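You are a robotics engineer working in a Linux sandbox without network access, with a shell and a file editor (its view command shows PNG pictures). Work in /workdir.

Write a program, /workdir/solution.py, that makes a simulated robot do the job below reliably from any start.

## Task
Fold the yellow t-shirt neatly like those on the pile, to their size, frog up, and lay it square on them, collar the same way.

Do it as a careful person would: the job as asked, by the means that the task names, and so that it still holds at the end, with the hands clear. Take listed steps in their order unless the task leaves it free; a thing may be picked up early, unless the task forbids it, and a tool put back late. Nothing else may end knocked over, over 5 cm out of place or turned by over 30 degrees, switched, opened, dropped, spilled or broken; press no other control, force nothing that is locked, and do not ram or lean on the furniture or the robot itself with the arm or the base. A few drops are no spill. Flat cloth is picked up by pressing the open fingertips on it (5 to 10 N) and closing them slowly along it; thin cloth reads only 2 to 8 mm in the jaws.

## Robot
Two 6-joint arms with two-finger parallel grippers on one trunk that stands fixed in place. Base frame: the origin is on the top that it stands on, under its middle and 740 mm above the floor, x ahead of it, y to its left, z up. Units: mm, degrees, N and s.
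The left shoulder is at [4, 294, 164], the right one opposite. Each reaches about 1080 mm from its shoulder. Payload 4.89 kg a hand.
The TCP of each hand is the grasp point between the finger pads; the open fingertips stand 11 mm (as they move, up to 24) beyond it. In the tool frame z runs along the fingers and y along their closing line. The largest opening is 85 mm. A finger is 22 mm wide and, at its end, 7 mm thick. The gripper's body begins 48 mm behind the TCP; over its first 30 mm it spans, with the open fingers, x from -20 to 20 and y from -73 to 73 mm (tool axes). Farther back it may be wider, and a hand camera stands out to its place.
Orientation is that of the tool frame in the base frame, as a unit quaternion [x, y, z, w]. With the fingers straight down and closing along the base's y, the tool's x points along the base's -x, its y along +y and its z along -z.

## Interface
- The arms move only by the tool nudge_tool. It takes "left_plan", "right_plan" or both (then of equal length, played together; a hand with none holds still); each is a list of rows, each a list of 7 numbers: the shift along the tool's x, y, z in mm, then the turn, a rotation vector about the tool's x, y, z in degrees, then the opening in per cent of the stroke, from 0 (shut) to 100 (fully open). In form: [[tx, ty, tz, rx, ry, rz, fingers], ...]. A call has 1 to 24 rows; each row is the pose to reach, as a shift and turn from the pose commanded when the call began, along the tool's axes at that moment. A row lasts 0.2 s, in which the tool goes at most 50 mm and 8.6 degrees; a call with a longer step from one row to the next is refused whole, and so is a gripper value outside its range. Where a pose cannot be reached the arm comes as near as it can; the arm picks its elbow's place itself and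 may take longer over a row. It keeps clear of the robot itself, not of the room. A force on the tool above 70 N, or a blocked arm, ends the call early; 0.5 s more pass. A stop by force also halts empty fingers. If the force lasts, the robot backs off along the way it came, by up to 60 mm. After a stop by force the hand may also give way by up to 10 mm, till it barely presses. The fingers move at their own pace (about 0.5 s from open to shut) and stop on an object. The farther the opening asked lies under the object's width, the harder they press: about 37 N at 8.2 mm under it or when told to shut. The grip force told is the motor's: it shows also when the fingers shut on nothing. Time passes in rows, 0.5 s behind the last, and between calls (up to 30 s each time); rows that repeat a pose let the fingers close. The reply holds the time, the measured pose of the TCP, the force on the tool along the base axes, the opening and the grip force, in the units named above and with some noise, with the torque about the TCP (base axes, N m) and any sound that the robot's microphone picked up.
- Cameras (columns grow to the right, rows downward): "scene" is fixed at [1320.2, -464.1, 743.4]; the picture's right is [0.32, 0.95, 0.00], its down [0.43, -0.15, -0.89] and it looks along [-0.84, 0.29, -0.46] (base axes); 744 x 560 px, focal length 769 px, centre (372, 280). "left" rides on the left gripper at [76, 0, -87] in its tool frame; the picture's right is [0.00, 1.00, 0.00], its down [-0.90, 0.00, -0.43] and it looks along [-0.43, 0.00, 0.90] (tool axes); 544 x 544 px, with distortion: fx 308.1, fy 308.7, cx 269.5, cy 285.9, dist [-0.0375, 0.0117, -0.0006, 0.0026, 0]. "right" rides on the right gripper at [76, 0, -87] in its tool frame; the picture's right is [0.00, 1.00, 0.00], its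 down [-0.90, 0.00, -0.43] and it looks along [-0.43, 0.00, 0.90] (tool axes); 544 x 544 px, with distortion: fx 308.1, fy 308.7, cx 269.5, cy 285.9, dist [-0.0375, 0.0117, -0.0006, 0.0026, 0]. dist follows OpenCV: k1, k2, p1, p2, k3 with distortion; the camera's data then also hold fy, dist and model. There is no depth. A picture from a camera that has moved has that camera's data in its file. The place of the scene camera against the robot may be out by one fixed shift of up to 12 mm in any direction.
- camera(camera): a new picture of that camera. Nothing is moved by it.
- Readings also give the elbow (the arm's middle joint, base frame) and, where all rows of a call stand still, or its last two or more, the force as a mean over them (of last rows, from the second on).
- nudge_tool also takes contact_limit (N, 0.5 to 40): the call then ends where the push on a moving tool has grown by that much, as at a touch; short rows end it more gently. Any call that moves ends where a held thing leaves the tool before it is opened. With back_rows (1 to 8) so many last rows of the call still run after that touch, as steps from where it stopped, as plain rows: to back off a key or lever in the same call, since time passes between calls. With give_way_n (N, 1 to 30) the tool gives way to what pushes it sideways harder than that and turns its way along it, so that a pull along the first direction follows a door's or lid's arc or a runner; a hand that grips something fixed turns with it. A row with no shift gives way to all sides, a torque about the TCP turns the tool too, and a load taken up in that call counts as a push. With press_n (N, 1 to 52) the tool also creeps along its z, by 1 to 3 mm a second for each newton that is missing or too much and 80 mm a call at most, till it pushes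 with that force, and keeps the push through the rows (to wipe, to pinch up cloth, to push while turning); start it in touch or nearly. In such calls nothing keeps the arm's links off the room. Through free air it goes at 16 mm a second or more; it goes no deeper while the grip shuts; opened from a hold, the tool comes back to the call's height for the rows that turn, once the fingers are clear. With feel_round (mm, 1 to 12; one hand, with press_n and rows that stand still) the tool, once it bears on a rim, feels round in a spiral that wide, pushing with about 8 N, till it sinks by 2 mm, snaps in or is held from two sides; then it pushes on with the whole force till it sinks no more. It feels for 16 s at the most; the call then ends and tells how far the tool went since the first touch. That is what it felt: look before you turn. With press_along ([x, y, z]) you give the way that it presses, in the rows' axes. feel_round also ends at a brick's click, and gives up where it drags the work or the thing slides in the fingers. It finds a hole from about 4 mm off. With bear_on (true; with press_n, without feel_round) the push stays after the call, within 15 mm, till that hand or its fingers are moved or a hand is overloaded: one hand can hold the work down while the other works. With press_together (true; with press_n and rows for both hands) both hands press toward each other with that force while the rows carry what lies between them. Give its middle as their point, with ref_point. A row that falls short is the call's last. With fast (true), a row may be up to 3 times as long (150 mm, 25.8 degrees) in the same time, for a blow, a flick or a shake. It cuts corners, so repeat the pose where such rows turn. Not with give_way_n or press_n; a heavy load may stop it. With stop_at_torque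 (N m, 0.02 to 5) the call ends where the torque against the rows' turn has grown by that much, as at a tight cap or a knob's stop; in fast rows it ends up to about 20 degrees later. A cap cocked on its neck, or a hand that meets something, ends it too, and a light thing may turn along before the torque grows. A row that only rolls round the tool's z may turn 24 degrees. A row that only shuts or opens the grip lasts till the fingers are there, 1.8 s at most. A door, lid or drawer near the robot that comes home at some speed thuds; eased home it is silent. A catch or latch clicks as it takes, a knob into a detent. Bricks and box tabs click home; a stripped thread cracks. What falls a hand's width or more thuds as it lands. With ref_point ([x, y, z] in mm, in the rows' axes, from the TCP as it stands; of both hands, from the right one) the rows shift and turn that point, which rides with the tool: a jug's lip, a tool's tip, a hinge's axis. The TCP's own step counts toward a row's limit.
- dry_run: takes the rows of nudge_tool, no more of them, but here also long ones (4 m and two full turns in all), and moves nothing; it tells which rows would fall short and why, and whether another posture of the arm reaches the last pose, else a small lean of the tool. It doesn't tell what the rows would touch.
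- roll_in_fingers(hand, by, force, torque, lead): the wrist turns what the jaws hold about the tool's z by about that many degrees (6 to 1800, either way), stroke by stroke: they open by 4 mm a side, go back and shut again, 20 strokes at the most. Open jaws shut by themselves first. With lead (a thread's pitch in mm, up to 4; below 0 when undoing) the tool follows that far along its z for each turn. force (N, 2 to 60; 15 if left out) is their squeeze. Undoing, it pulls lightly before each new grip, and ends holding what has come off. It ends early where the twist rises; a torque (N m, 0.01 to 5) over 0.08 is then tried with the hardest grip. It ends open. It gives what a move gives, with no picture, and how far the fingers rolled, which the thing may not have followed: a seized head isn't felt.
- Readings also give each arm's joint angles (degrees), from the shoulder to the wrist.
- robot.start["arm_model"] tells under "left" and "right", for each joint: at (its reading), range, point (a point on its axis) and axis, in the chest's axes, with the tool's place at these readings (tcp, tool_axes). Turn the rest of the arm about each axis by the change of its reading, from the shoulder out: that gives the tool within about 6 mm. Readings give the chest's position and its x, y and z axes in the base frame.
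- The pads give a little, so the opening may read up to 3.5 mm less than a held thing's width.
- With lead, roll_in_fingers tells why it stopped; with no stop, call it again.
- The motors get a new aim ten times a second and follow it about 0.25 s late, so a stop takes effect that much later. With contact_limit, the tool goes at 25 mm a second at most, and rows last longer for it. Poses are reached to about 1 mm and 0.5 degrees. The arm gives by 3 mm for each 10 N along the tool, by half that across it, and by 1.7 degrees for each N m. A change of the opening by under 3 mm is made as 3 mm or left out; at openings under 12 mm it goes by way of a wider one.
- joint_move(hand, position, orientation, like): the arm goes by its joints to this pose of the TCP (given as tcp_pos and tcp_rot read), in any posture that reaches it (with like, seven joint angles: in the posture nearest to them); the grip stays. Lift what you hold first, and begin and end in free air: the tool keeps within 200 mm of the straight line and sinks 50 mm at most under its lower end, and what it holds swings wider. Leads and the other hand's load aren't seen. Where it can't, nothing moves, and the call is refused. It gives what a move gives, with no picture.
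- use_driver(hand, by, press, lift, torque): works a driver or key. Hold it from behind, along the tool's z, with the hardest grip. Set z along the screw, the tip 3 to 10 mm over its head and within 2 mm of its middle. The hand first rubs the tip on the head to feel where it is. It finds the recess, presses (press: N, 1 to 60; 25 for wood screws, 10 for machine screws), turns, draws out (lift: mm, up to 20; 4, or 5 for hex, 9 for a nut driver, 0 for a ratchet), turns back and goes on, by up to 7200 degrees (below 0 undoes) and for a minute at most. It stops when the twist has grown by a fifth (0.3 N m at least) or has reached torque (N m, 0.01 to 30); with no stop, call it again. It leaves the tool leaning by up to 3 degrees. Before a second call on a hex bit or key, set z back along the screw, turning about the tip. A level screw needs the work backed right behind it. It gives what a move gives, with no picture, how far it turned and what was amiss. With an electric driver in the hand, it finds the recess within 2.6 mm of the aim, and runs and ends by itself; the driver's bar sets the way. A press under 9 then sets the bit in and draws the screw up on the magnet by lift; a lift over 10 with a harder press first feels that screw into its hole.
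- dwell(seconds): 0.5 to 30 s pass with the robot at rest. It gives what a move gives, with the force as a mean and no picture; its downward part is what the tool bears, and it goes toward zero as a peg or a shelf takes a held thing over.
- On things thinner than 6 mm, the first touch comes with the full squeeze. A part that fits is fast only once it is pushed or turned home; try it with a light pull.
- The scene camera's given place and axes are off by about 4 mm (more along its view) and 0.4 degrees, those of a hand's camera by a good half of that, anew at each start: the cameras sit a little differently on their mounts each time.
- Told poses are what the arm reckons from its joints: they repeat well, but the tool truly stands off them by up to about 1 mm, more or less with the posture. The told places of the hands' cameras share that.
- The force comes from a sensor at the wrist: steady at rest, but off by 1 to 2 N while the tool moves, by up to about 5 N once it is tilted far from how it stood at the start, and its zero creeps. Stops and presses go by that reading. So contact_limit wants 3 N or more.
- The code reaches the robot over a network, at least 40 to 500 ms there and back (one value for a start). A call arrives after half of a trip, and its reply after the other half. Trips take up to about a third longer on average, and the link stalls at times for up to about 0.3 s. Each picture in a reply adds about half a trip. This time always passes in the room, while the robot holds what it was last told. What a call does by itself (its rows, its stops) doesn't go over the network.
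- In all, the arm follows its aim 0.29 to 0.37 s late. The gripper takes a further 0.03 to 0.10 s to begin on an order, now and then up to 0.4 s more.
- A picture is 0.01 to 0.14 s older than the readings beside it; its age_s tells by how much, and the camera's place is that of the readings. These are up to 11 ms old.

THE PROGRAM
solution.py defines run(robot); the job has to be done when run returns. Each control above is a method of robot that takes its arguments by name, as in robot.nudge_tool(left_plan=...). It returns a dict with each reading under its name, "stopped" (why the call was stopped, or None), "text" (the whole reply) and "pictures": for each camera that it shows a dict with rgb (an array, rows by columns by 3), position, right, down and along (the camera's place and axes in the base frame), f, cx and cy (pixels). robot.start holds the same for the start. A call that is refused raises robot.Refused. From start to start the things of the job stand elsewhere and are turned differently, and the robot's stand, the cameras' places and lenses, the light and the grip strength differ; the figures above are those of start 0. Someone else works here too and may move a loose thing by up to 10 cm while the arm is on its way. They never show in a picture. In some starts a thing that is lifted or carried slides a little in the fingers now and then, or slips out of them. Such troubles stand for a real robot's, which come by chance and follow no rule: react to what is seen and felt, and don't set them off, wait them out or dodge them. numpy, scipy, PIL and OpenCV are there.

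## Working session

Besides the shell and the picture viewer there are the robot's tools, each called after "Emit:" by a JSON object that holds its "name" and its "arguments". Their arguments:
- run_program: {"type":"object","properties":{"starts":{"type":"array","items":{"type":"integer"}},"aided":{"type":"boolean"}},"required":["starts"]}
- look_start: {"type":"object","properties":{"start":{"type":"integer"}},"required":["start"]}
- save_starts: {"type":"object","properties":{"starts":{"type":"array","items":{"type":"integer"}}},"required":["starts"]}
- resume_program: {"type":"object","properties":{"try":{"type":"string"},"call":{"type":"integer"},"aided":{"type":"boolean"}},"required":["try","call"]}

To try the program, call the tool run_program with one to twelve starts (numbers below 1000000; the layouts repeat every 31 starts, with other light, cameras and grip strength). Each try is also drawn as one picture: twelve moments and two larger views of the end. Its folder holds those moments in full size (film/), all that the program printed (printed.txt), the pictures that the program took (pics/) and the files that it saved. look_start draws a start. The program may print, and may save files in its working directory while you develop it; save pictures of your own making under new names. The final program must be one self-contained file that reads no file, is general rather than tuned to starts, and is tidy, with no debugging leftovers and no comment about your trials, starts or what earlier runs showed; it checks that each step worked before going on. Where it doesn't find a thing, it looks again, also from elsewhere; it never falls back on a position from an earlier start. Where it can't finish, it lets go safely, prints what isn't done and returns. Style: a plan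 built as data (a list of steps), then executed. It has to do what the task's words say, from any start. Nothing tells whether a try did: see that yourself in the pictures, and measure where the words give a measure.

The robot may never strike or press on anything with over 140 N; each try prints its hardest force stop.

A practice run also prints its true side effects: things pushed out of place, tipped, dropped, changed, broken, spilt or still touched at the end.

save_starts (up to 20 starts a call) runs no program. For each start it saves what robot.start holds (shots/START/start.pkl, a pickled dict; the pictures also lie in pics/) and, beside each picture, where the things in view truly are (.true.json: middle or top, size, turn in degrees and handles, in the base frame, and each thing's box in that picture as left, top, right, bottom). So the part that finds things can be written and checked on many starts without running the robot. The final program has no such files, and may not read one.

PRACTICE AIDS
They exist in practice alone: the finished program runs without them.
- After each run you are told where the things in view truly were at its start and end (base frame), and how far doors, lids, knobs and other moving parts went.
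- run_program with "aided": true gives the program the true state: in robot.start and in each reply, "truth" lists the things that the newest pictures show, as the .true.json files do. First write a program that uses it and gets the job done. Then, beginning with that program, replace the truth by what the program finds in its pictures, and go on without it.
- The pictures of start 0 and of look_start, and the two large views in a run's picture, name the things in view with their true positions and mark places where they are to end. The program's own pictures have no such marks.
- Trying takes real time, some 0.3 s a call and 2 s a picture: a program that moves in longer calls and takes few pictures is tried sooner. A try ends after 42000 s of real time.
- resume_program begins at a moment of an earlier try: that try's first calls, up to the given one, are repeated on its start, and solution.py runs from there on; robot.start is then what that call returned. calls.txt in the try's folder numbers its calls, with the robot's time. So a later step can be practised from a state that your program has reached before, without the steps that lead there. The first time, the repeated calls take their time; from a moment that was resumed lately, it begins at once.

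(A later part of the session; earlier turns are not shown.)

View /workdir/view/a.png

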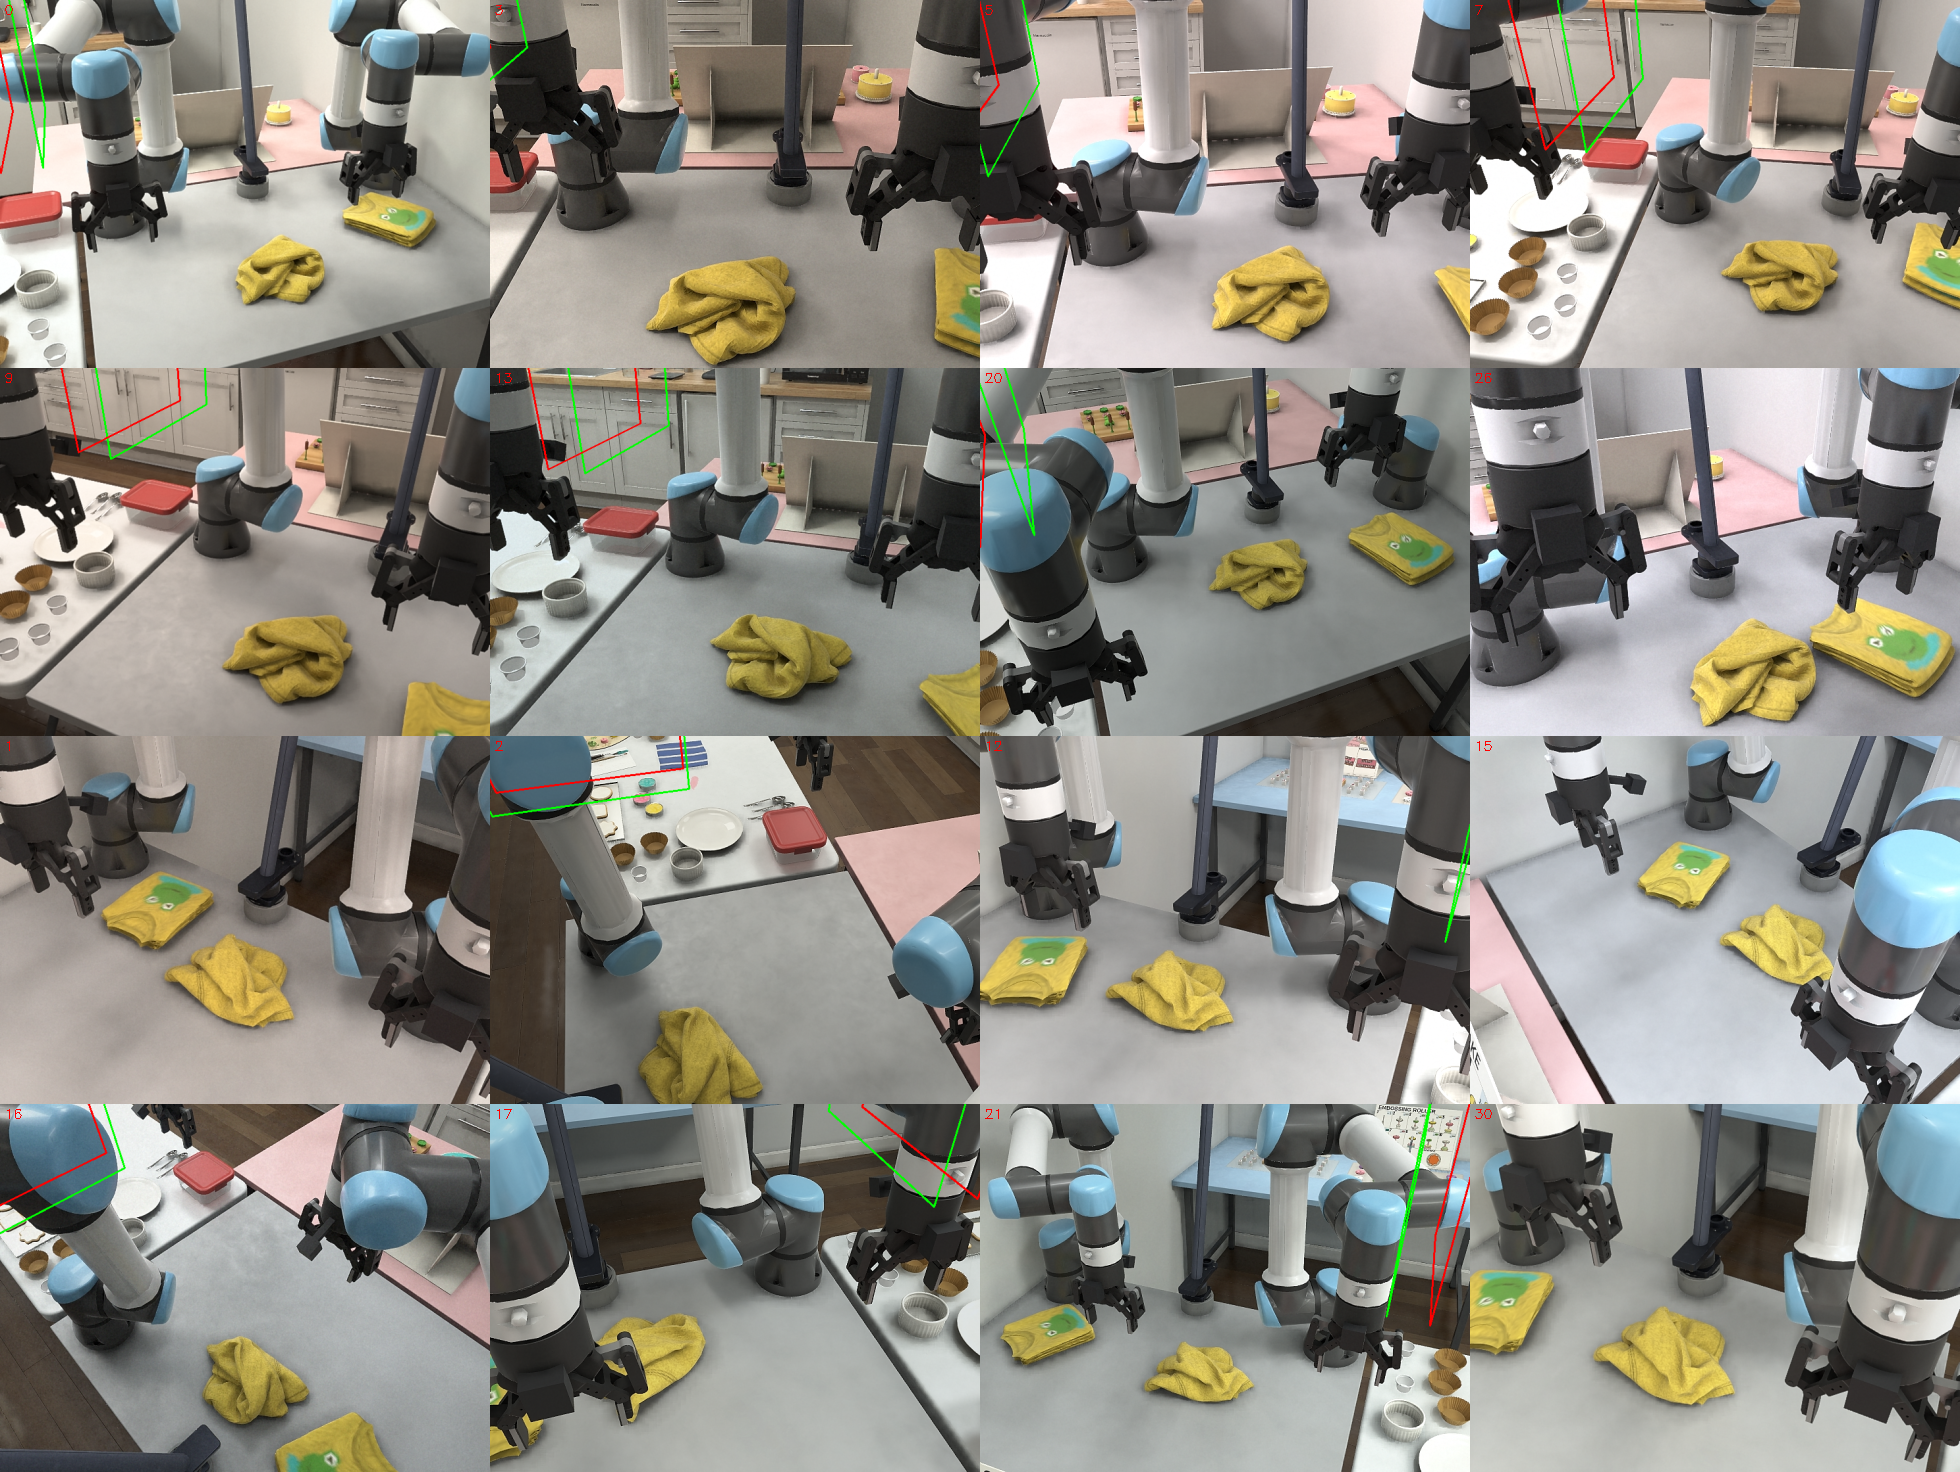

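```bash
cd /workdir && ls -la . dev runs && cat mk.sh && cat dev/core.py
```

```text
.:
total 92
drwxr-xr-x  8 agent agent  4096 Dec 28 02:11 .
drwxr-xr-x 22 root  root   4096 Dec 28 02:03 ..
drwxr-xr-x  2 agent agent  4096 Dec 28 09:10 dev
-rwxr-xr-x  1 agent agent    55 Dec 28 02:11 mk.sh
-rw-r--r--  1 agent agent   762 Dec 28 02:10 montage.py
drwxr-xr-x  2 agent agent  4096 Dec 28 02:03 pics
drwxr-xr-x 47 agent agent  4096 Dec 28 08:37 runs
drwxr-xr-x 35 agent agent  4096 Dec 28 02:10 shots
-rw-r--r--  1 agent agent 49657 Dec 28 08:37 solution.py
drwxr-xr-x  3 agent agent  4096 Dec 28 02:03 start0
drwxr-xr-x  2 agent agent  4096 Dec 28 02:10 view

dev:
total 156
drwxr-xr-x 2 agent agent  4096 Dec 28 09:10 .
drwxr-xr-x 8 agent agent  4096 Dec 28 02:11 ..
-rw-r--r-- 1 agent agent  1017 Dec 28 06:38 body.py
-rw-r--r-- 1 agent agent 14172 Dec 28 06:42 core.py
-rw-r--r-- 1 agent agent  1470 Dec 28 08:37 devwrap.py
-rw-r--r-- 1 agent agent   608 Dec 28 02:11 e1.py
-rw-r--r-- 1 agent agent  1801 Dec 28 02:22 e2.py
-rw-r--r-- 1 agent agent  2327 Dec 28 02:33 e3.py
-rw-r--r-- 1 agent agent  1913 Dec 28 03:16 fake.py
-rw-r--r-- 1 agent agent  3972 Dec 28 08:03 handle.py
-rw-r--r-- 1 agent agent 15675 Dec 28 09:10 job.py
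-rw-r--r-- 1 agent agent 14836 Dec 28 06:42 job8.py
-rw-r--r-- 1 agent agent  1482 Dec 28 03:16 keys.py
-rw-r--r-- 1 agent agent   854 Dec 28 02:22 kin.py
-rw-r--r-- 1 agent agent   341 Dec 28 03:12 ld.py
-rw-r--r-- 1 agent agent  3370 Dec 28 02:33 lib0.py
-rw-r--r-- 1 agent agent   991 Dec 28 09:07 onpile.py
-rw-r--r-- 1 agent agent  1784 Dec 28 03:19 r1.py
-rw-r--r-- 1 agent agent  1249 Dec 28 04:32 r2.py
-rw-r--r-- 1 agent agent   231 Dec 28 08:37 r3.py
-rw-r--r-- 1 agent agent  1622 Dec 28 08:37 rx.py
-rw-r--r-- 1 agent agent  1865 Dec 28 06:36 seq.py
-rw-r--r-- 1 agent agent  1395 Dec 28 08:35 show.py
-rw-r--r-- 1 agent agent   812 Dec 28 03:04 vis0.py
-rw-r--r-- 1 agent agent 12535 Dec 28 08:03 vision.py
-rw-r--r-- 1 agent agent   756 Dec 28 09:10 why.py
-rw-r--r-- 1 agent agent   491 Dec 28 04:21 zoom.py

runs:
total 188
drwxr-xr-x 47 agent agent 4096 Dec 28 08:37 .
drwxr-xr-x  8 agent agent 4096 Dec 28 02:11 ..
drwxr-xr-x  3 agent agent 4096 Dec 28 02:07 002_start1
drwxr-xr-x  4 agent agent 4096 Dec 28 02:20 004_start0
drwxr-xr-x  4 agent agent 4096 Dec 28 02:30 005_start0
drwxr-xr-x  4 agent agent 4096 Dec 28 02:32 005_start3
drwxr-xr-x  4 agent agent 4096 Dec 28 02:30 005_start6
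drwxr-xr-x  4 agent agent 4096 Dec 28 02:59 006_start0
drwxr-xr-x  4 agent agent 4096 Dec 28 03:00 006_start1
drwxr-xr-x  4 agent agent 4096 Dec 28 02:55 006_start10
drwxr-xr-x  4 agent agent 4096 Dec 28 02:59 006_start11
drwxr-xr-x  4 agent agent 4096 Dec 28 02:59 006_start18
drwxr-xr-x  4 agent agent 4096 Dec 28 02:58 006_start21
drwxr-xr-x  4 agent agent 4096 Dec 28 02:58 006_start22
drwxr-xr-x  4 agent agent 4096 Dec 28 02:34 006_start24
drwxr-xr-x  4 agent agent 4096 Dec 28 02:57 006_start3
drwxr-xr-x  4 agent agent 4096 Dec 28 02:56 006_start4
drwxr-xr-x  4 agent agent 4096 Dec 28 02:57 006_start6
drwxr-xr-x  4 agent agent 4096 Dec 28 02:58 006_start8
drwxr-xr-x  4 agent agent 4096 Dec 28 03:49 007_start0
drwxr-xr-x  4 agent agent 4096 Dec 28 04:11 007_start1
drwxr-xr-x  4 agent agent 4096 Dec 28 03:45 007_start10
drwxr-xr-x  4 agent agent 4096 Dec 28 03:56 007_start15
drwxr-xr-x  4 agent agent 4096 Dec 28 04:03 007_start18
drwxr-xr-x  4 agent agent 4096 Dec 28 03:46 007_start21
drwxr-xr-x  4 agent agent 4096 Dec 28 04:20 007_start22
drwxr-xr-x  4 agent agent 4096 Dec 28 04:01 007_start26
drwxr-xr-x  4 agent agent 4096 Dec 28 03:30 007_start27
drwxr-xr-x  4 agent agent 4096 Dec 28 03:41 007_start3
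drwxr-xr-x  4 agent agent 4096 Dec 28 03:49 007_start5
drwxr-xr-x  4 agent agent 4096 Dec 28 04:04 007_start6
drwxr-xr-x  4 agent agent 4096 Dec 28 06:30 008_start0
drwxr-xr-x  4 agent agent 4096 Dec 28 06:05 008_start1
drwxr-xr-x  4 agent agent 4096 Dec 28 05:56 008_start10
drwxr-xr-x  4 agent agent 4096 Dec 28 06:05 008_start15
drwxr-xr-x  4 agent agent 4096 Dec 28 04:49 008_start18
drwxr-xr-x  4 agent agent 4096 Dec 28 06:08 008_start21
drwxr-xr-x  4 agent agent 4096 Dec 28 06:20 008_start22
drwxr-xr-x  4 agent agent 4096 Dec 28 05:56 008_start26
drwxr-xr-x  4 agent agent 4096 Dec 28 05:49 008_start27
drwxr-xr-x  4 agent agent 4096 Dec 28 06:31 008_start3
drwxr-xr-x  4 agent agent 4096 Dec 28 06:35 008_start5
drwxr-xr-x  4 agent agent 4096 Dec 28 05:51 008_start6
drwxr-xr-x  4 agent agent 4096 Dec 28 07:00 009_start3
drwxr-xr-x  4 agent agent 4096 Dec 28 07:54 010_start27
drwxr-xr-x  4 agent agent 4096 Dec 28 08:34 011_start27
drwxr-xr-x  4 agent agent 4096 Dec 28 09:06 012_start27
#!/bin/bash
cd /workdir/dev; cat "$@" > ../solution.py
import itertools
from dataclasses import dataclass, replace

import cv2
import numpy as np
from scipy import ndimage, optimize
from scipy.spatial.transform import Rotation

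HANDS = ("left", "right")
SIDE = {"left": 1.0, "right": -1.0}
DOWN = np.diag([-1.0, 1.0, -1.0])
UP = np.array([0.0, 0.0, 1.0])
TIP = 24.0            # shut fingertips beyond the TCP
STROKE = 85.0
FINGER = 7.0          # a fingertip's thickness
OPENING = 32.0        # a pinch starts from this opening
WALL = 550.0          # the arms stay over their own table
ROW_MM, ROW_DEG, CALL_ROWS = 48.0, 8.0, 24


class Setback(Exception):
    """A move did not go as planned."""


# ---------------------------------------------------------------- geometry

def unit(v):
    v = np.asarray(v, float)
    return v / max(np.linalg.norm(v), 1e-9)


def heading(v):
    return float(np.degrees(np.arctan2(v[1], v[0])))


def direction(angle):
    return np.array([np.cos(np.radians(angle)), np.sin(np.radians(angle))])


def across(v):
    return np.array([-v[1], v[0]])


def wrap(angle, period=360.0):
    return (angle + period / 2) % period - period / 2


def at(xy, z):
    return np.array([xy[0], xy[1], z], float)


def tool_axes(yaw, lean):
    """Tool frames for a yaw and for leans (degrees that the wrist leans along x and y)."""
    lean = np.atleast_2d(lean)
    tilt = Rotation.from_rotvec(np.c_[-lean[:, 1], lean[:, 0], np.zeros(len(lean))], degrees=True)
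    return (tilt * Rotation.from_euler("z", yaw, degrees=True)).as_matrix() @ DOWN


def tcp_offset(axes, opening):
    """From the place between the fingertips, at the height of their lowest corner, to the TCP."""
    dip = 11 * np.abs(axes[..., 2, 0]) + (opening / 2 + FINGER) * np.abs(axes[..., 2, 1])
    return np.multiply.outer(dip, UP) - TIP * axes[..., 2]


def yaw_and_lean(axes):
    back = -axes[:, 2]
    lean = unit(back[:2]) * np.degrees(np.arccos(np.clip(back[2], -1, 1)))
    level = DOWN @ tool_axes(0.0, lean)[0].T @ axes
    return heading(-level[:2, 0]), lean


# ---------------------------------------------------------------- arm model

TOOL_BALLS = np.array([[0, 0, -185, 48], [0, 0, -130, 46], [0, 0, -75, 40], [0, 42, -50, 24],
                       [0, -42, -50, 24], [82, 0, -110, 34], [-38, 0, -85, 28], [0, 0, -260, 55]], float)
RADII = np.r_[80, 66, 56, 56, 56, 64, 64, 45, 45, 58, 55, 55, TOOL_BALLS[:, 3], 14, 14]
ELBOW, WRIST, HAND = 6, 9, 12
MAST = np.array([[25, 0, 65, 55]] + [[-0.24 * z + 12, 0, z, 24] for z in range(130, 900, 50)], float)


def gaps(a, radii_a, b, radii_b):
    """Least gap between two sets of balls, for each pose of the first."""
    apart = np.linalg.norm(a[:, :, None] - b, axis=-1)
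    return (apart - radii_a[:, None] - radii_b).min(axis=(1, 2))


def arm_balls(hand, tip, axes, opening):
    """Balls that cover the arm in these tool poses, and its room (mm) to each of its limits."""
    s = SIDE[hand]
    base = np.array([60.0, 420.0 * s, 164.0])
    z = axes[:, :, 2]
    tcp = tip - TIP * z
    hub = tcp - 242 * z - base
    radius = np.hypot(hub[:, 0], hub[:, 1])
    turn = np.arctan2(hub[:, 1], hub[:, 0]) + s * np.arcsin(134 / np.maximum(radius, 135))
    out = np.c_[np.cos(turn), np.sin(turn), np.zeros(len(turn))]
    inward = -s * np.cross(UP, out)
    link = -s * np.cross(z, inward)
    link /= np.linalg.norm(link, axis=1, keepdims=True)
    wrist = hub - 100 * link
    far, high = (wrist * out).sum(1), wrist[:, 2]
    span = np.hypot(far, high)
    bend = np.arccos(np.clip((span ** 2 - 425 ** 2 - 392 ** 2) / (2 * 425 * 392), -1, 1))
    rise = np.arctan2(far, high) - np.arctan2(392 * np.sin(bend), 425 + 392 * np.cos(bend))
    roll = np.degrees(np.arctan2((np.cross(link, -axes[:, :, 0]) * z).sum(1), -(link * axes[:, :, 0]).sum(1)))
    upper = 425 * (np.sin(rise)[:, None] * out + np.cos(rise)[:, None] * UP)
    elbow = upper + 7 * inward
    knuckle = wrist - 127 * inward
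    links = [0 * upper - 100 * UP] + [138 * inward + upper * t for t in np.linspace(0, 1, 5)]
    links += [elbow + (knuckle - elbow) * t for t in np.linspace(0, 1, 4)] + [wrist, hub]
    tool = np.r_[TOOL_BALLS[:, :3], [[0, sign * (opening / 2 + FINGER), 0] for sign in (1, -1)]]
    balls = np.concatenate([np.stack(links, 1) + base, tcp[:, None] + tool @ axes.transpose(0, 2, 1)], 1)
    wide = np.abs(balls[:, :, 1])
    room = np.stack([
        805 - span, span - 168, radius - 190, 165 - np.abs(roll),
        WALL - 72 - wide[:, [ELBOW, WRIST]].max(1),
        (WALL - wide[:, WRIST + 1:] - RADII[WRIST + 1:]).min(1),
        (balls[:, WRIST:-2, 2] - RADII[WRIST:-2]).min(1) + 10,
        gaps(balls[:, 1:], RADII[1:], MAST[:, :3], MAST[:, 3]) - 10,
        gaps(balls[:, HAND:], RADII[HAND:], balls[:, None, :6], RADII[:6]) - 5], 1)
    return balls, room


def crowding(room, comfort=12.0):
    return (np.maximum(comfort - room, 0) ** 2).sum(-1)


# ---------------------------------------------------------------- motion

@dataclass
class Way:
    """A waypoint of one hand: fingertip place, yaw, opening (mm), lean, and how far the lean may differ."""
    tip: np.ndarray
    yaw: float
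    opening: float
    lean: tuple = (0.0, 0.0)
    slack: float = 60.0
    level: bool = False       # keep both fingertips at one height
    speed: float = ROW_MM

    def vector(self):
        return np.r_[self.tip, self.yaw, self.opening, self.lean]

    def leans(self):
        if self.level:
            return self.lean + np.arange(-(self.slack // 5), self.slack // 5 + 1)[:, None] * 5 * direction(self.yaw)
        steps = np.arange(-(self.slack // 9), self.slack // 9 + 1) * 9
        grid = np.stack(np.meshgrid(steps, steps), -1).reshape(-1, 2)
        grid = self.lean + grid[np.hypot(*grid.T) <= self.slack]
        return grid[np.hypot(*grid.T) <= max(55, np.hypot(*self.lean) + 1)]


def refine(paths):
    """Cuts the hands' paths into short parts; returns the nodes and where the given waypoints lie among them."""
    nodes = {hand: [path[0]] for hand, path in paths.items()}
    marks = [0]
    for k in range(1, len(paths["left"])):
        steps = [np.abs(path[k].vector() - path[k - 1].vector()) for path in paths.values()]
        parts = 1 + int(max(max(np.linalg.norm(step[:3]) / 90, step[3] / 28) for step in steps))
        for hand, path in paths.items():
            a, b = path[k - 1], path[k]
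            for t in np.arange(1, parts) / parts:
                v = a.vector() + t * (b.vector() - a.vector())
                free = 60.0 if v[2] > 110 and max(a.slack, b.slack) > 0 else max(a.slack, b.slack)
                nodes[hand].append(Way(v[:3], v[3], v[4], v[5:], free, speed=b.speed))
            nodes[hand].append(b)
        marks.append(marks[-1] + parts)
    return nodes, marks


def choose_leans(nodes):
    """Leans the tools along their paths so that both arms keep clear; returns the poses, the least room and the cost."""
    options = {}
    for hand, ways in nodes.items():
        options[hand] = []
        for way in ways:
            leans = way.leans()
            balls, room = arm_balls(hand, way.tip, tool_axes(way.yaw, leans), way.opening)
            options[hand].append((leans, balls, room, crowding(room) + 0.05 * ((leans - way.lean) ** 2).sum(1)))
    chosen, least, costs = {}, {}, {}
    for hand, other in (HANDS, HANDS[::-1]) * 2:
        total, links, rooms = np.zeros(1), [], []
        for k, (leans, balls, room, cost) in enumerate(options[hand]):
            room = room.min(1)
            if other in chosen:
                between = gaps(balls[:, ELBOW:], RADII[ELBOW:], options[other][k][1][chosen[other][k], 1:], RADII[1:]) - 22
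                cost, room = cost + crowding(between[:, None]), np.minimum(room, between)
            step = total[:, None] + 0.1 * ((options[hand][max(k - 1, 0)][0][:, None] - leans) ** 2).sum(-1)
            links.append(step.argmin(0))
            rooms.append(room)
            total = step.min(0) + cost
        picks, costs[hand] = [int(total.argmin())], total.min()
        for link in links[:0:-1]:
            picks.append(int(link[picks[-1]]))
        chosen[hand] = picks[::-1]
        left_over = np.array([room[i] for room, i in zip(rooms, chosen[hand])])
        least[hand] = left_over[-1] if left_over[0] < 0 and (np.diff(np.minimum(left_over, 0)) >= 0).all() else left_over[1:].min()
    poses = {hand: np.array([replace(way, lean=option[0][i]).vector()
                             for way, option, i in zip(nodes[hand], options[hand], chosen[hand])]) for hand in HANDS}
    return poses, min(least.values()), sum(costs.values())


class Arms:
    """Moves both hands through waypoints given in the base frame."""

    def __init__(self, robot):
        self.robot = robot
        self.reading = robot.start
        self.pose = {}
        for hand in HANDS:
            self.pose[hand] = Way(np.zeros(3), 0.0, 0.0 if self.reading[hand + "_finger_force"] > 5 else self.width(hand))
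            self.follow(hand, True)

    def width(self, hand):
        return float(self.reading[hand + "_gripper_width"])

    def force(self, hand):
        return np.array(self.reading[hand + "_force"])

    def holds(self, hand):
        return self.width(hand) > 0.8

    def follow(self, hand, turned):
        """Brings the commanded pose, which the rows count from, in line with the reading."""
        way = self.pose[hand]
        axes = Rotation.from_quat(self.reading[hand + "_tcp_rot"]).as_matrix()
        yaw, lean = yaw_and_lean(axes)
        if turned or max(abs(wrap(yaw - way.yaw)), *np.abs(lean - way.lean)) > 2:
            way = replace(way, yaw=way.yaw + wrap(yaw - way.yaw), lean=lean)
        axes = tool_axes(way.yaw, way.lean)[0]
        push = -self.force(hand) @ axes[:, 2]
        tcp = np.array(self.reading[hand + "_tcp_pos"]) + axes[:, 2] * (0.3 * push if push > 3 else 0)
        self.pose[hand] = replace(way, tip=tcp - tcp_offset(axes, way.opening))

    def here(self, hand):
        return replace(self.pose[hand], slack=0.0, level=False, speed=ROW_MM)

    def plan(self, paths, upto=None):
        """Rows (pose vectors) for each hand up to a waypoint, the arms' least room, and how awkward the paths are."""
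        count = len(next(iter(paths.values())))
        full = {hand: [self.here(hand)] + list(paths.get(hand, [self.here(hand)] * count)) for hand in HANDS}
        nodes, marks = refine(full)
        poses, room, cost = choose_leans(nodes)
        effort = np.zeros(marks[-1])
        for hand in paths:
            change = np.diff(poses[hand], axis=0)
            turn = np.linalg.norm(change[:, [3, 5, 6]], axis=1)
            shift = np.linalg.norm(change[:, :3], axis=1) + 0.8 * np.hypot(*change[:, 5:].T)
            effort = np.maximum.reduce([effort, turn / (ROW_DEG - 0.5), np.abs(change[:, 4]) / 40,
                                        shift / [way.speed for way in nodes[hand][1:]]])
        clock = np.r_[0, np.cumsum(effort + 1e-3)]
        times = np.concatenate([np.linspace(clock[a], clock[b], int(clock[b] - clock[a]) + 2)[1:]
                                for a, b in zip(marks, marks[1:][:upto])])
        rows = {hand: np.stack([np.interp(times, clock, column) for column in poses[hand].T], 1) for hand in paths}
        return rows, room, cost + 10 * len(times)

    def send(self, rows, **options):
        """Plays rows; returns why they were stopped, if they were."""
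        count = len(next(iter(rows.values())))
        for part in np.array_split(np.arange(count), -(-count // CALL_ROWS)):
            plans = {}
            for hand, poses in rows.items():
                way, poses = self.pose[hand], poses[part]
                start = tool_axes(way.yaw, way.lean)[0]
                axes = np.concatenate([tool_axes(v[3], v[5:]) for v in poses])
                shifts = (poses[:, :3] + tcp_offset(axes, poses[:, 4]) - way.tip - tcp_offset(start, way.opening)) @ start
                turns = Rotation.from_matrix(start.T @ axes).as_rotvec(degrees=True)
                plans[hand + "_plan"] = np.c_[shifts, turns, np.clip(poses[:, 4] / STROKE * 100, 0, 100)].tolist()
            try:
                self.reading = self.robot.nudge_tool(**plans, **options)
                stopped = self.reading["stopped"]
            except self.robot.Refused as refusal:
                self.reading = self.robot.dwell(seconds=0.5)
                stopped = str(refusal)
            for hand, poses in rows.items():
                v = poses[part[-1]]
                shut = stopped and self.pose[hand].opening == 0 and self.width(hand) < 15
                self.pose[hand] = Way(v[:3], v[3], 0.0 if shut else v[4], v[5:])
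                self.follow(hand, bool(stopped))
                if not stopped and not options and np.linalg.norm(self.pose[hand].tip - v[:3]) > 14:
                    stopped = "the %s hand fell short" % hand
            if stopped:
                return stopped
        return None

    def play(self, plan, **options):
        rows, room, _ = plan
        if room < -15:
            raise Setback("the arms have no room for a move")
        stopped = self.send(rows, **options)
        if stopped and not ("contact_limit" in options and "as was asked" in stopped):
            raise Setback(stopped)

    def move(self, paths, upto=None, **options):
        self.play(self.plan(paths, upto), **options)

    def travel(self, paths):
        """Takes the empty hands to their paths and along them, one after the other where that gives more room."""
        plans = [self.plan(paths)]
        if plans[0][1] < 5:
            for first, second in (HANDS, HANDS[::-1]):
                waiting = replace(self.here(second), slack=45.0 if self.pose[second].tip[2] > 60 else 0.0)
                plans.append(self.plan({first: paths[first][:1] + paths[first], second: [waiting] + paths[second]}))
            home = {hand: [Way(np.array([430.0, 290 * SIDE[hand], 300.0]), 0.0, self.pose[hand].opening)] for hand in HANDS}
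            plans.append(self.plan({hand: home[hand] + paths[hand] for hand in HANDS}))
        self.play(min(plans, key=lambda plan: plan[2]))

    def picture(self, camera):
        return self.robot.camera(camera=camera)["pictures"][camera]
```

```bash
cd /workdir && cat dev/vision.py
```

```text
# ---------------------------------------------------------------- vision

SHIRT_LENGTH, SHIRT_WIDTH = 428.0, 302.0
# half the outline of the spread shirt, up from the hem and out from the middle
SHIRT = np.array([[0, 151], [110, 151], [232, 152], [225, 180], [303, 243], [380, 132], [428, 52]], float)
PX = 2.0
ORIGIN = np.array([-20.0, -540.0])
GRID = ORIGIN + PX * np.stack(np.meshgrid(np.arange(410), np.arange(540), indexing="ij"), -1)


def sample(image, points, outside=0.0):
    return ndimage.map_coordinates(image.astype(float), np.moveaxis((points - ORIGIN) / PX, -1, 0),
                                   order=1, cval=outside)


def paint(polygon):
    mask = np.zeros(GRID.shape[:2], np.uint8)
    cv2.fillPoly(mask, [np.round((polygon - ORIGIN) / PX)[:, ::-1].astype(np.int32)], 1)
    return mask > 0


def grow(mask, mm):
    return cv2.distanceTransform((~mask).astype(np.uint8), cv2.DIST_L2, 5) <= mm / PX


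def pieces(mask, least):
    """The connected parts of a mask that cover at least so many square millimetres, largest first."""
    labels, _ = ndimage.label(mask)
    areas = np.bincount(labels.ravel())[1:] * PX ** 2
    return [labels == i + 1 for i in np.argsort(-areas) if areas[i] >= least]


class TopView:
    """A hand camera's picture laid out on a level plane, with the colours taken relative to the table's."""

    def __init__(self, picture, height):
        self.picture, self.eye, self.height = picture, np.array(picture["position"], float), height
        rgb, self.seen = self.pixels(GRID)
        middle = rgb[self.seen & (np.abs(GRID[..., 0] - 330) < 200) & (np.abs(GRID[..., 1]) < 480)]
        blueness = middle[:, 2] / middle.sum(1)
        self.colour = rgb / np.median(middle[blueness > np.percentile(blueness, 85) - 0.04], axis=0)
        red, green, blue = cv2.GaussianBlur(self.colour, (0, 0), 0.7).transpose(2, 0, 1)
        yellow = (blue < 0.7 * green) & (green > 0.76 * red) & (green - blue > 0.14)
        self.frog = self.seen & (green > 1.2 * red) & (green > 1.25 * blue) & (green > 0.3)
        self.water = self.seen & (green > 1.25 * red) & (blue > 1.2 * red) & (green > 0.4) & grow(yellow, 25)
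        cloth = self.seen & (yellow | self.frog | self.water | grow(self.frog, 30) & (green > 1.2 * red)) & (GRID[..., 0] > 10) & (np.abs(GRID[..., 1]) < 530)
        self.cloth = ndimage.binary_fill_holes(ndimage.binary_closing(ndimage.binary_opening(cloth), iterations=2))

    def pixels(self, points):
        """The colours at a grid of places on the plane, and which of them the picture shows."""
        camera = self.picture
        rays = np.dstack([points, np.full(points.shape[:2], self.height)]) - self.eye
        depth = np.maximum(rays @ camera["along"], 1.0)
        u, v = rays @ camera["right"] / depth, rays @ camera["down"] / depth
        k1, k2, p1, p2, k3 = camera.get("dist", np.zeros(5))
        r = np.minimum(u * u + v * v, 2)
        gain = 1 + r * (k1 + r * (k2 + r * k3))
        column = camera["f"] * (u * gain + 2 * p1 * u * v + p2 * (r + 2 * u * u)) + camera["cx"]
        row = camera.get("fy", camera["f"]) * (v * gain + p1 * (r + 2 * v * v) + 2 * p2 * u * v) + camera["cy"]
        image = np.asarray(camera["rgb"], np.float32)
        fingers = (v > 0.55) | (v > 0.125) & (np.abs(u) > 0.3) & (np.abs(u) < 0.3 + 1.6 * v)
        seen = (r < 2) & (row > 1) & (column > 1) & (column < image.shape[1] - 2) & ~fingers
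        return cv2.remap(image, column.astype(np.float32), row.astype(np.float32), cv2.INTER_LINEAR) + 1, seen

    def shifted(self, points, height):
        """Where points that stand at another height show in this view."""
        return self.eye[:2] + (points - self.eye[:2]) * (self.eye[2] - self.height) / (self.eye[2] - height)

    def placed(self, points, height):
        """Where points of this view are if they stand at another height."""
        return self.eye[:2] + (points - self.eye[:2]) * (self.eye[2] - height) / (self.eye[2] - self.height)

    def shows_all_of(self, mask):
        return bool(self.seen[grow(mask, 5)].all())

    def add(self, other):
        """Fills in from another view what this one does not show."""
        for name in ("cloth", "frog", "water", "seen"):
            setattr(self, name, getattr(self, name) | getattr(other, name) & ~ndimage.binary_erosion(self.seen, iterations=3))

    def far_edge(self):
        """How far ahead the bare table reaches."""
        bare = self.seen & ~grow(self.cloth, 25) & (np.abs(GRID[..., 1]) < 440)
        shade = np.log(cv2.GaussianBlur(self.colour, (0, 0), 1.0) + 0.02)
        step = np.abs(shade[6:] - shade[:-6]).max(-1) > 0.13
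        both = bare[6:] & bare[:-6]
        edge = ((step & both).sum(1) > 0.75 * both.sum(1)) & (both.sum(1) > 25) & (GRID[3:-3, 0, 0] > 420)
        return float(GRID[3:-3, 0, 0][edge][0]) + 5 if edge.any() else float(GRID[bare][:, 0].max())


@dataclass
class Box:
    """A rectangle: its middle, the heading of its collar end, and its size along and across that."""
    middle: np.ndarray
    angle: float
    length: float
    width: float
    height: float = 0.0

    def point(self, along, aside=0.0):
        axis = direction(self.angle)
        return self.middle + np.multiply.outer(along, axis) + np.multiply.outer(aside, across(axis))

    def local(self, points):
        axis = direction(self.angle)
        return (points - self.middle) @ np.stack([axis, across(axis)], 1)

    def corners(self, margin=0.0):
        return self.point(np.array([1, 1, -1, -1]) * (self.length / 2 + margin),
                          np.array([1, -1, -1, 1]) * (self.width / 2 + margin))

    def distance(self, points):
        over = np.abs(self.local(points)) - [self.length / 2, self.width / 2]
        return np.linalg.norm(np.maximum(over, 0), axis=-1) + np.minimum(over.max(-1), 0)


def outline(mask):
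    contours, _ = cv2.findContours(mask.astype(np.uint8), cv2.RETR_EXTERNAL, cv2.CHAIN_APPROX_NONE)
    return ORIGIN + PX * max(contours, key=len)[:, 0, ::-1]


def fit_box(view, mask, toward, height):
    """The rectangle of a folded shirt whose top is at this height, with its collar end roughly toward a heading."""
    rim = view.placed(outline(mask), height)
    eye = view.eye[:2]

    def sides(angle):
        normals = np.array([direction(angle + 90 * k) for k in range(4)])
        reach = rim @ normals.T
        return normals, reach, np.percentile(reach, 92, axis=0)

    def misfit(angle):
        _, reach, ends = sides(angle)
        return np.minimum(np.abs(reach - ends).min(1), 8).mean()

    angle = min(np.arange(toward - 44, toward + 45), key=misfit)
    normals, _, ends = sides(angle)
    beyond = np.maximum(normals @ eye - ends, 0)
    ends = ends + PX / 2 - beyond * height / (view.eye[2] - height)
    middle = normals[0] * (ends[0] - ends[2]) / 2 + normals[1] * (ends[1] - ends[3]) / 2
    return Box(middle, float(wrap(angle)), ends[0] + ends[2], ends[1] + ends[3], height)


def frog_middle(view, mask):
    frogs = pieces(view.frog & mask, 1500)
    return GRID[frogs[0]].mean(0) if frogs else None


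def find_pile(view, height):
    """The squarest piece of cloth that shows a frog."""
    found = []
    for mask in pieces(view.cloth, 20000):
        frog = frog_middle(view, mask)
        if frog is not None and view.shows_all_of(mask):
            box = fit_box(view, mask, heading(GRID[mask].mean(0) - frog), height)
            found.append((np.abs(box.distance(view.placed(outline(mask), height))).mean(), box, view.placed(frog, height)))
    found = sorted((entry for entry in found if entry[0] < 8), key=lambda entry: entry[0])
    return found[0][1:] if found else None


def depth_map(mask):
    """How far each place lies inside a mask (mm; below zero outside)."""
    return PX * (ndimage.distance_transform_edt(mask) - ndimage.distance_transform_edt(~mask))


def footing(inside, spots, closing):
    """How far inside the cloth both open fingers stand."""
    half = (OPENING + FINGER) / 2 * direction(closing).T
    return np.minimum(sample(inside, spots + half), sample(inside, spots - half))


def tip_grip(mask, tip):
    """The spot nearest to a tip of the cloth where both fingers find cloth, and the heading of their closing line."""
    points = GRID[mask]
    pointing = heading(tip - points[np.linalg.norm(points - tip, axis=1) < 60].mean(0))
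    depth, shift, turn = (part.ravel() for part in np.meshgrid(np.arange(16, 60, 2), np.arange(-12, 13, 2), [90, 65, 115, 0]))
    spots = tip - np.outer(depth, direction(pointing)) + np.outer(shift, direction(pointing + 90))
    lacking = np.maximum(4.5 - footing(depth_map(mask), spots, pointing + turn), 0)
    best = (np.hypot(depth, shift) + np.abs(turn - 90) / 8 + 10 * lacking).argmin()
    return spots[best], pointing + turn[best]


def first_footing(mask, outside, inward, least):
    """The first place on the way in from outside that lies at least so far inside the cloth."""
    places = outside + np.outer(np.arange(0, 200), inward)
    return places[np.minimum(sample(depth_map(mask), places), least).argmax()]


def stitching(view, edge):
    """How clearly a dark line runs along a piece of the outline, a hem's width inside it."""
    dips = []
    for part in np.array_split(edge[8:-8], 7):
        along = np.linalg.svd(part - part.mean(0))[2][0]
        along *= np.sign(along @ (part[-1] - part[0]))
        strip = part.mean(0) + np.arange(-18, 19)[:, None, None] * along + np.arange(0, 24)[:, None] * across(along)
        shade = np.log(view.pixels(strip)[0][..., :2].mean(axis=(0, 2)))
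        dips.append((np.minimum(shade[:-8], shade[8:]) - shade[4:-4])[4:].max())
    return float(np.median(dips))


def find_hem(view, mask):
    """The two ends of a straight, stitched edge of a hem's length; the cloth lies to the left of their line."""
    rim = outline(mask)
    count = len(rim)
    back, ahead = (np.roll(rim, k, 0) - rim for k in (10, -10))
    bend = wrap(np.degrees(np.arctan2(ahead[:, 1], ahead[:, 0]) - np.arctan2(-back[:, 1], -back[:, 0])))
    corners = np.flatnonzero((bend > 40) & (bend + np.arange(count) * 1e-6 == ndimage.maximum_filter1d(
        bend + np.arange(count) * 1e-6, 21, mode="wrap")))
    found = []
    for i, j in itertools.permutations(corners, 2):
        edge, chord = np.roll(rim, -i, 0)[:(j - i) % count + 1], rim[j] - rim[i]
        if 255 < np.linalg.norm(chord) < 330 and np.abs((edge - rim[i]) @ across(unit(chord))).max() < 22:
            found.append((stitching(view, edge), rim[i], rim[j]))
    found = sorted((entry for entry in found if entry[0] > 0.04), key=lambda entry: -entry[0])
    return found[0][1:] if found else None


def farthest_pair(mask):
    rim = outline(mask)
    i, j = np.unravel_index(np.linalg.norm(rim[:, None] - rim, axis=-1).argmax(), (len(rim), len(rim)))
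    return rim[i], rim[j]


def shirt_points(body, points):
    """Places on a shirt's body, given as in SHIRT."""
    return body.point(*((points / [SHIRT_LENGTH, SHIRT_WIDTH] - [0.5, 0]) * [body.length, body.width]).T)


def find_body(mask):
    """The shirt's body where its hem and both sides show, and how far its shoulders are off their places."""
    rim, inside = outline(mask), depth_map(mask)
    steps = np.linspace(0, 1, 12)[:, None]
    lines = [a + steps * np.subtract(b, a) for a, b in (((0, 10), (0, 120)), ((30, 151), (190, 151)), ((385, 124), (422, 62)))]
    hem, sides, shoulders = (np.r_[line, line * [1, -1]] for line in lines)

    def misfit(numbers, points):
        return sample(inside, shirt_points(Box(numbers[:2], *numbers[2:]), points), -30)

    guesses = []
    for angle in range(0, 360, 4):
        a, b = (rim[(rim @ direction(angle + turn)).argmax()] for turn in (135, -135))
        width, axis = np.linalg.norm(a - b), across(unit(b - a))
        if 230 < width < 330:
            guesses.append(np.r_[(a + b + axis * SHIRT_LENGTH) / 2, heading(axis), SHIRT_LENGTH, max(width, 280)])
    if not guesses:
        return None, np.inf
    probes = np.r_[hem, sides, shoulders]
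    guess = min(guesses, key=lambda numbers: np.minimum(np.abs(misfit(numbers, probes)), 25).mean())
    fit = optimize.least_squares(lambda numbers: np.r_[misfit(numbers, probes), (numbers[3] - SHIRT_LENGTH) / 4],
                                 guess, loss="soft_l1", f_scale=3.0, max_nfev=40).x
    if np.abs(misfit(fit, np.r_[hem, sides])).mean() > 7 or fit[3] < 270 or not 265 < fit[4] < 335:
        return None, np.inf
    return Box(fit[:2], *fit[2:]), np.abs(misfit(fit, shoulders)).reshape(2, -1).mean(1).max()
```

```bash
cd /workdir && cat dev/handle.py
```

```text
# ---------------------------------------------------------------- handling cloth

PRESS = 7.0


@dataclass
class Grip:
    """One hand's part in a carry: where it pinches, the heading of its closing line, and where it goes from there.

    The yaws of the route count from the yaw of the pinch."""
    spot: np.ndarray
    closing: float
    route: list
    top: float = 7.0
    opening: float = OPENING
    lean: tuple = (0.0, 0.0)
    slack: float = 45.0

    def approach(self, yaw):
        return [Way(at(self.spot, self.top + rise), yaw, self.opening, self.lean, self.slack, True) for rise in (60, 0)]

    def onward(self, yaw):
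        return [replace(way, yaw=way.yaw + yaw) for way in self.route]


def edge_grip(mask, outside, inward, least=4.5, tilt=5.0, opening=OPENING, top=5.0):
    """A grip across the edge that is met on the way in from outside, and the place of the cloth under its inner finger."""
    outer = first_footing(mask, outside, inward, least)
    inner = outer + inward * (opening + FINGER)
    return Grip((outer + inner) / 2, heading(inward), [], top, opening, -tilt * inward), inner


def assign(grips, parking, hands=HANDS):
    """Picks the hands for these grips, and their yaws, that suit the arms best."""
    options = []
    for order in itertools.permutations(hands, len(grips)):
        for yaws in itertools.product(*([wrap(grip.closing - 90), wrap(grip.closing + 90)] for grip in grips)):
            paths = {hand: grip.approach(yaw) + grip.onward(yaw) for hand, grip, yaw in zip(order, grips, yaws)}
            count = len(paths[order[0]])
            _, room, cost = choose_leans(refine({hand: paths.get(hand, [parking[hand]] * count) for hand in HANDS})[0])
            options.append((cost + 0.5 * max(np.abs(yaws)), room, dict(zip(order, zip(grips, yaws)))))
    return min(options, key=lambda option: option[0])[1:]


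def take_up(closing, line):
    """How much cloth a pinch gathers on each of its sides, along a line."""
    return OPENING / 2 * abs(direction(closing) @ line)


def between(spots, route, span):
    """The routes of two hands that keep a span between them while their middle follows a route."""
    angle = heading(spots[0] - spots[1])
    return [[replace(way, tip=way.tip + at(direction(angle + way.yaw), 0) * sign * span / 2) for way in route]
            for sign in (1, -1)]


def hoisting(start, end, height, turn):
    """The route that lifts cloth at one place and hangs it up, turned, over another."""
    return [Way(at(start, 110), 0.0, 0.0)] + [
        Way(at(start + share * (end - start), 110 + (height - 110) * min(1.6 * share, 1)), share * turn, 0.0)
        for share in (0.3, 0.65, 1.0)]


def laying(start, end, travel, length, turn, drag, lean=0.0):
    """The route that hangs cloth of this length up, lays it down so that it trails behind a place, and lets go."""
    first = end - travel * (length + drag)
    lean = travel * lean
    return hoisting(start, first, length + 25, turn) + [
        Way(at(first + travel * 45, length - 20), turn, 0.0), Way(at(end - travel * 55, 40), turn, 0.0, lean),
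        Way(at(end, 5), turn, 0.0, lean), Way(at(end + travel * 3, 5), turn, OPENING, lean),
        Way(at(end + travel * 15, 70), turn, OPENING, lean)]


def folding(spot, end, rest, lean=58.0, first=(0.0, 0.0)):
    """The route that folds a pinched spot over to a place, lets it go at this height and draws the hand back."""
    radius, inward = np.linalg.norm(end - spot) / 2, unit(end - spot)
    lean = inward * lean
    route = [Way(at(spot + inward * radius * far, radius * high + rest * far / 2 + 4), 0.0, 0.0, lean * part + np.multiply(first, 1 - part))
             for far, high, part in ((0.3, 0.7, 0.25), (1.0, 0.85, 0.6), (1.7, 0.5, 0.9))]
    return route + [Way(at(end, rest), 0.0, 0.0, lean), Way(at(end, rest), 0.0, 24.0, lean),
                    Way(at(end + inward * 30, rest + 20), 0.0, 24.0, lean), Way(at(end + inward * 30, rest + 75), 0.0, 24.0)]
```

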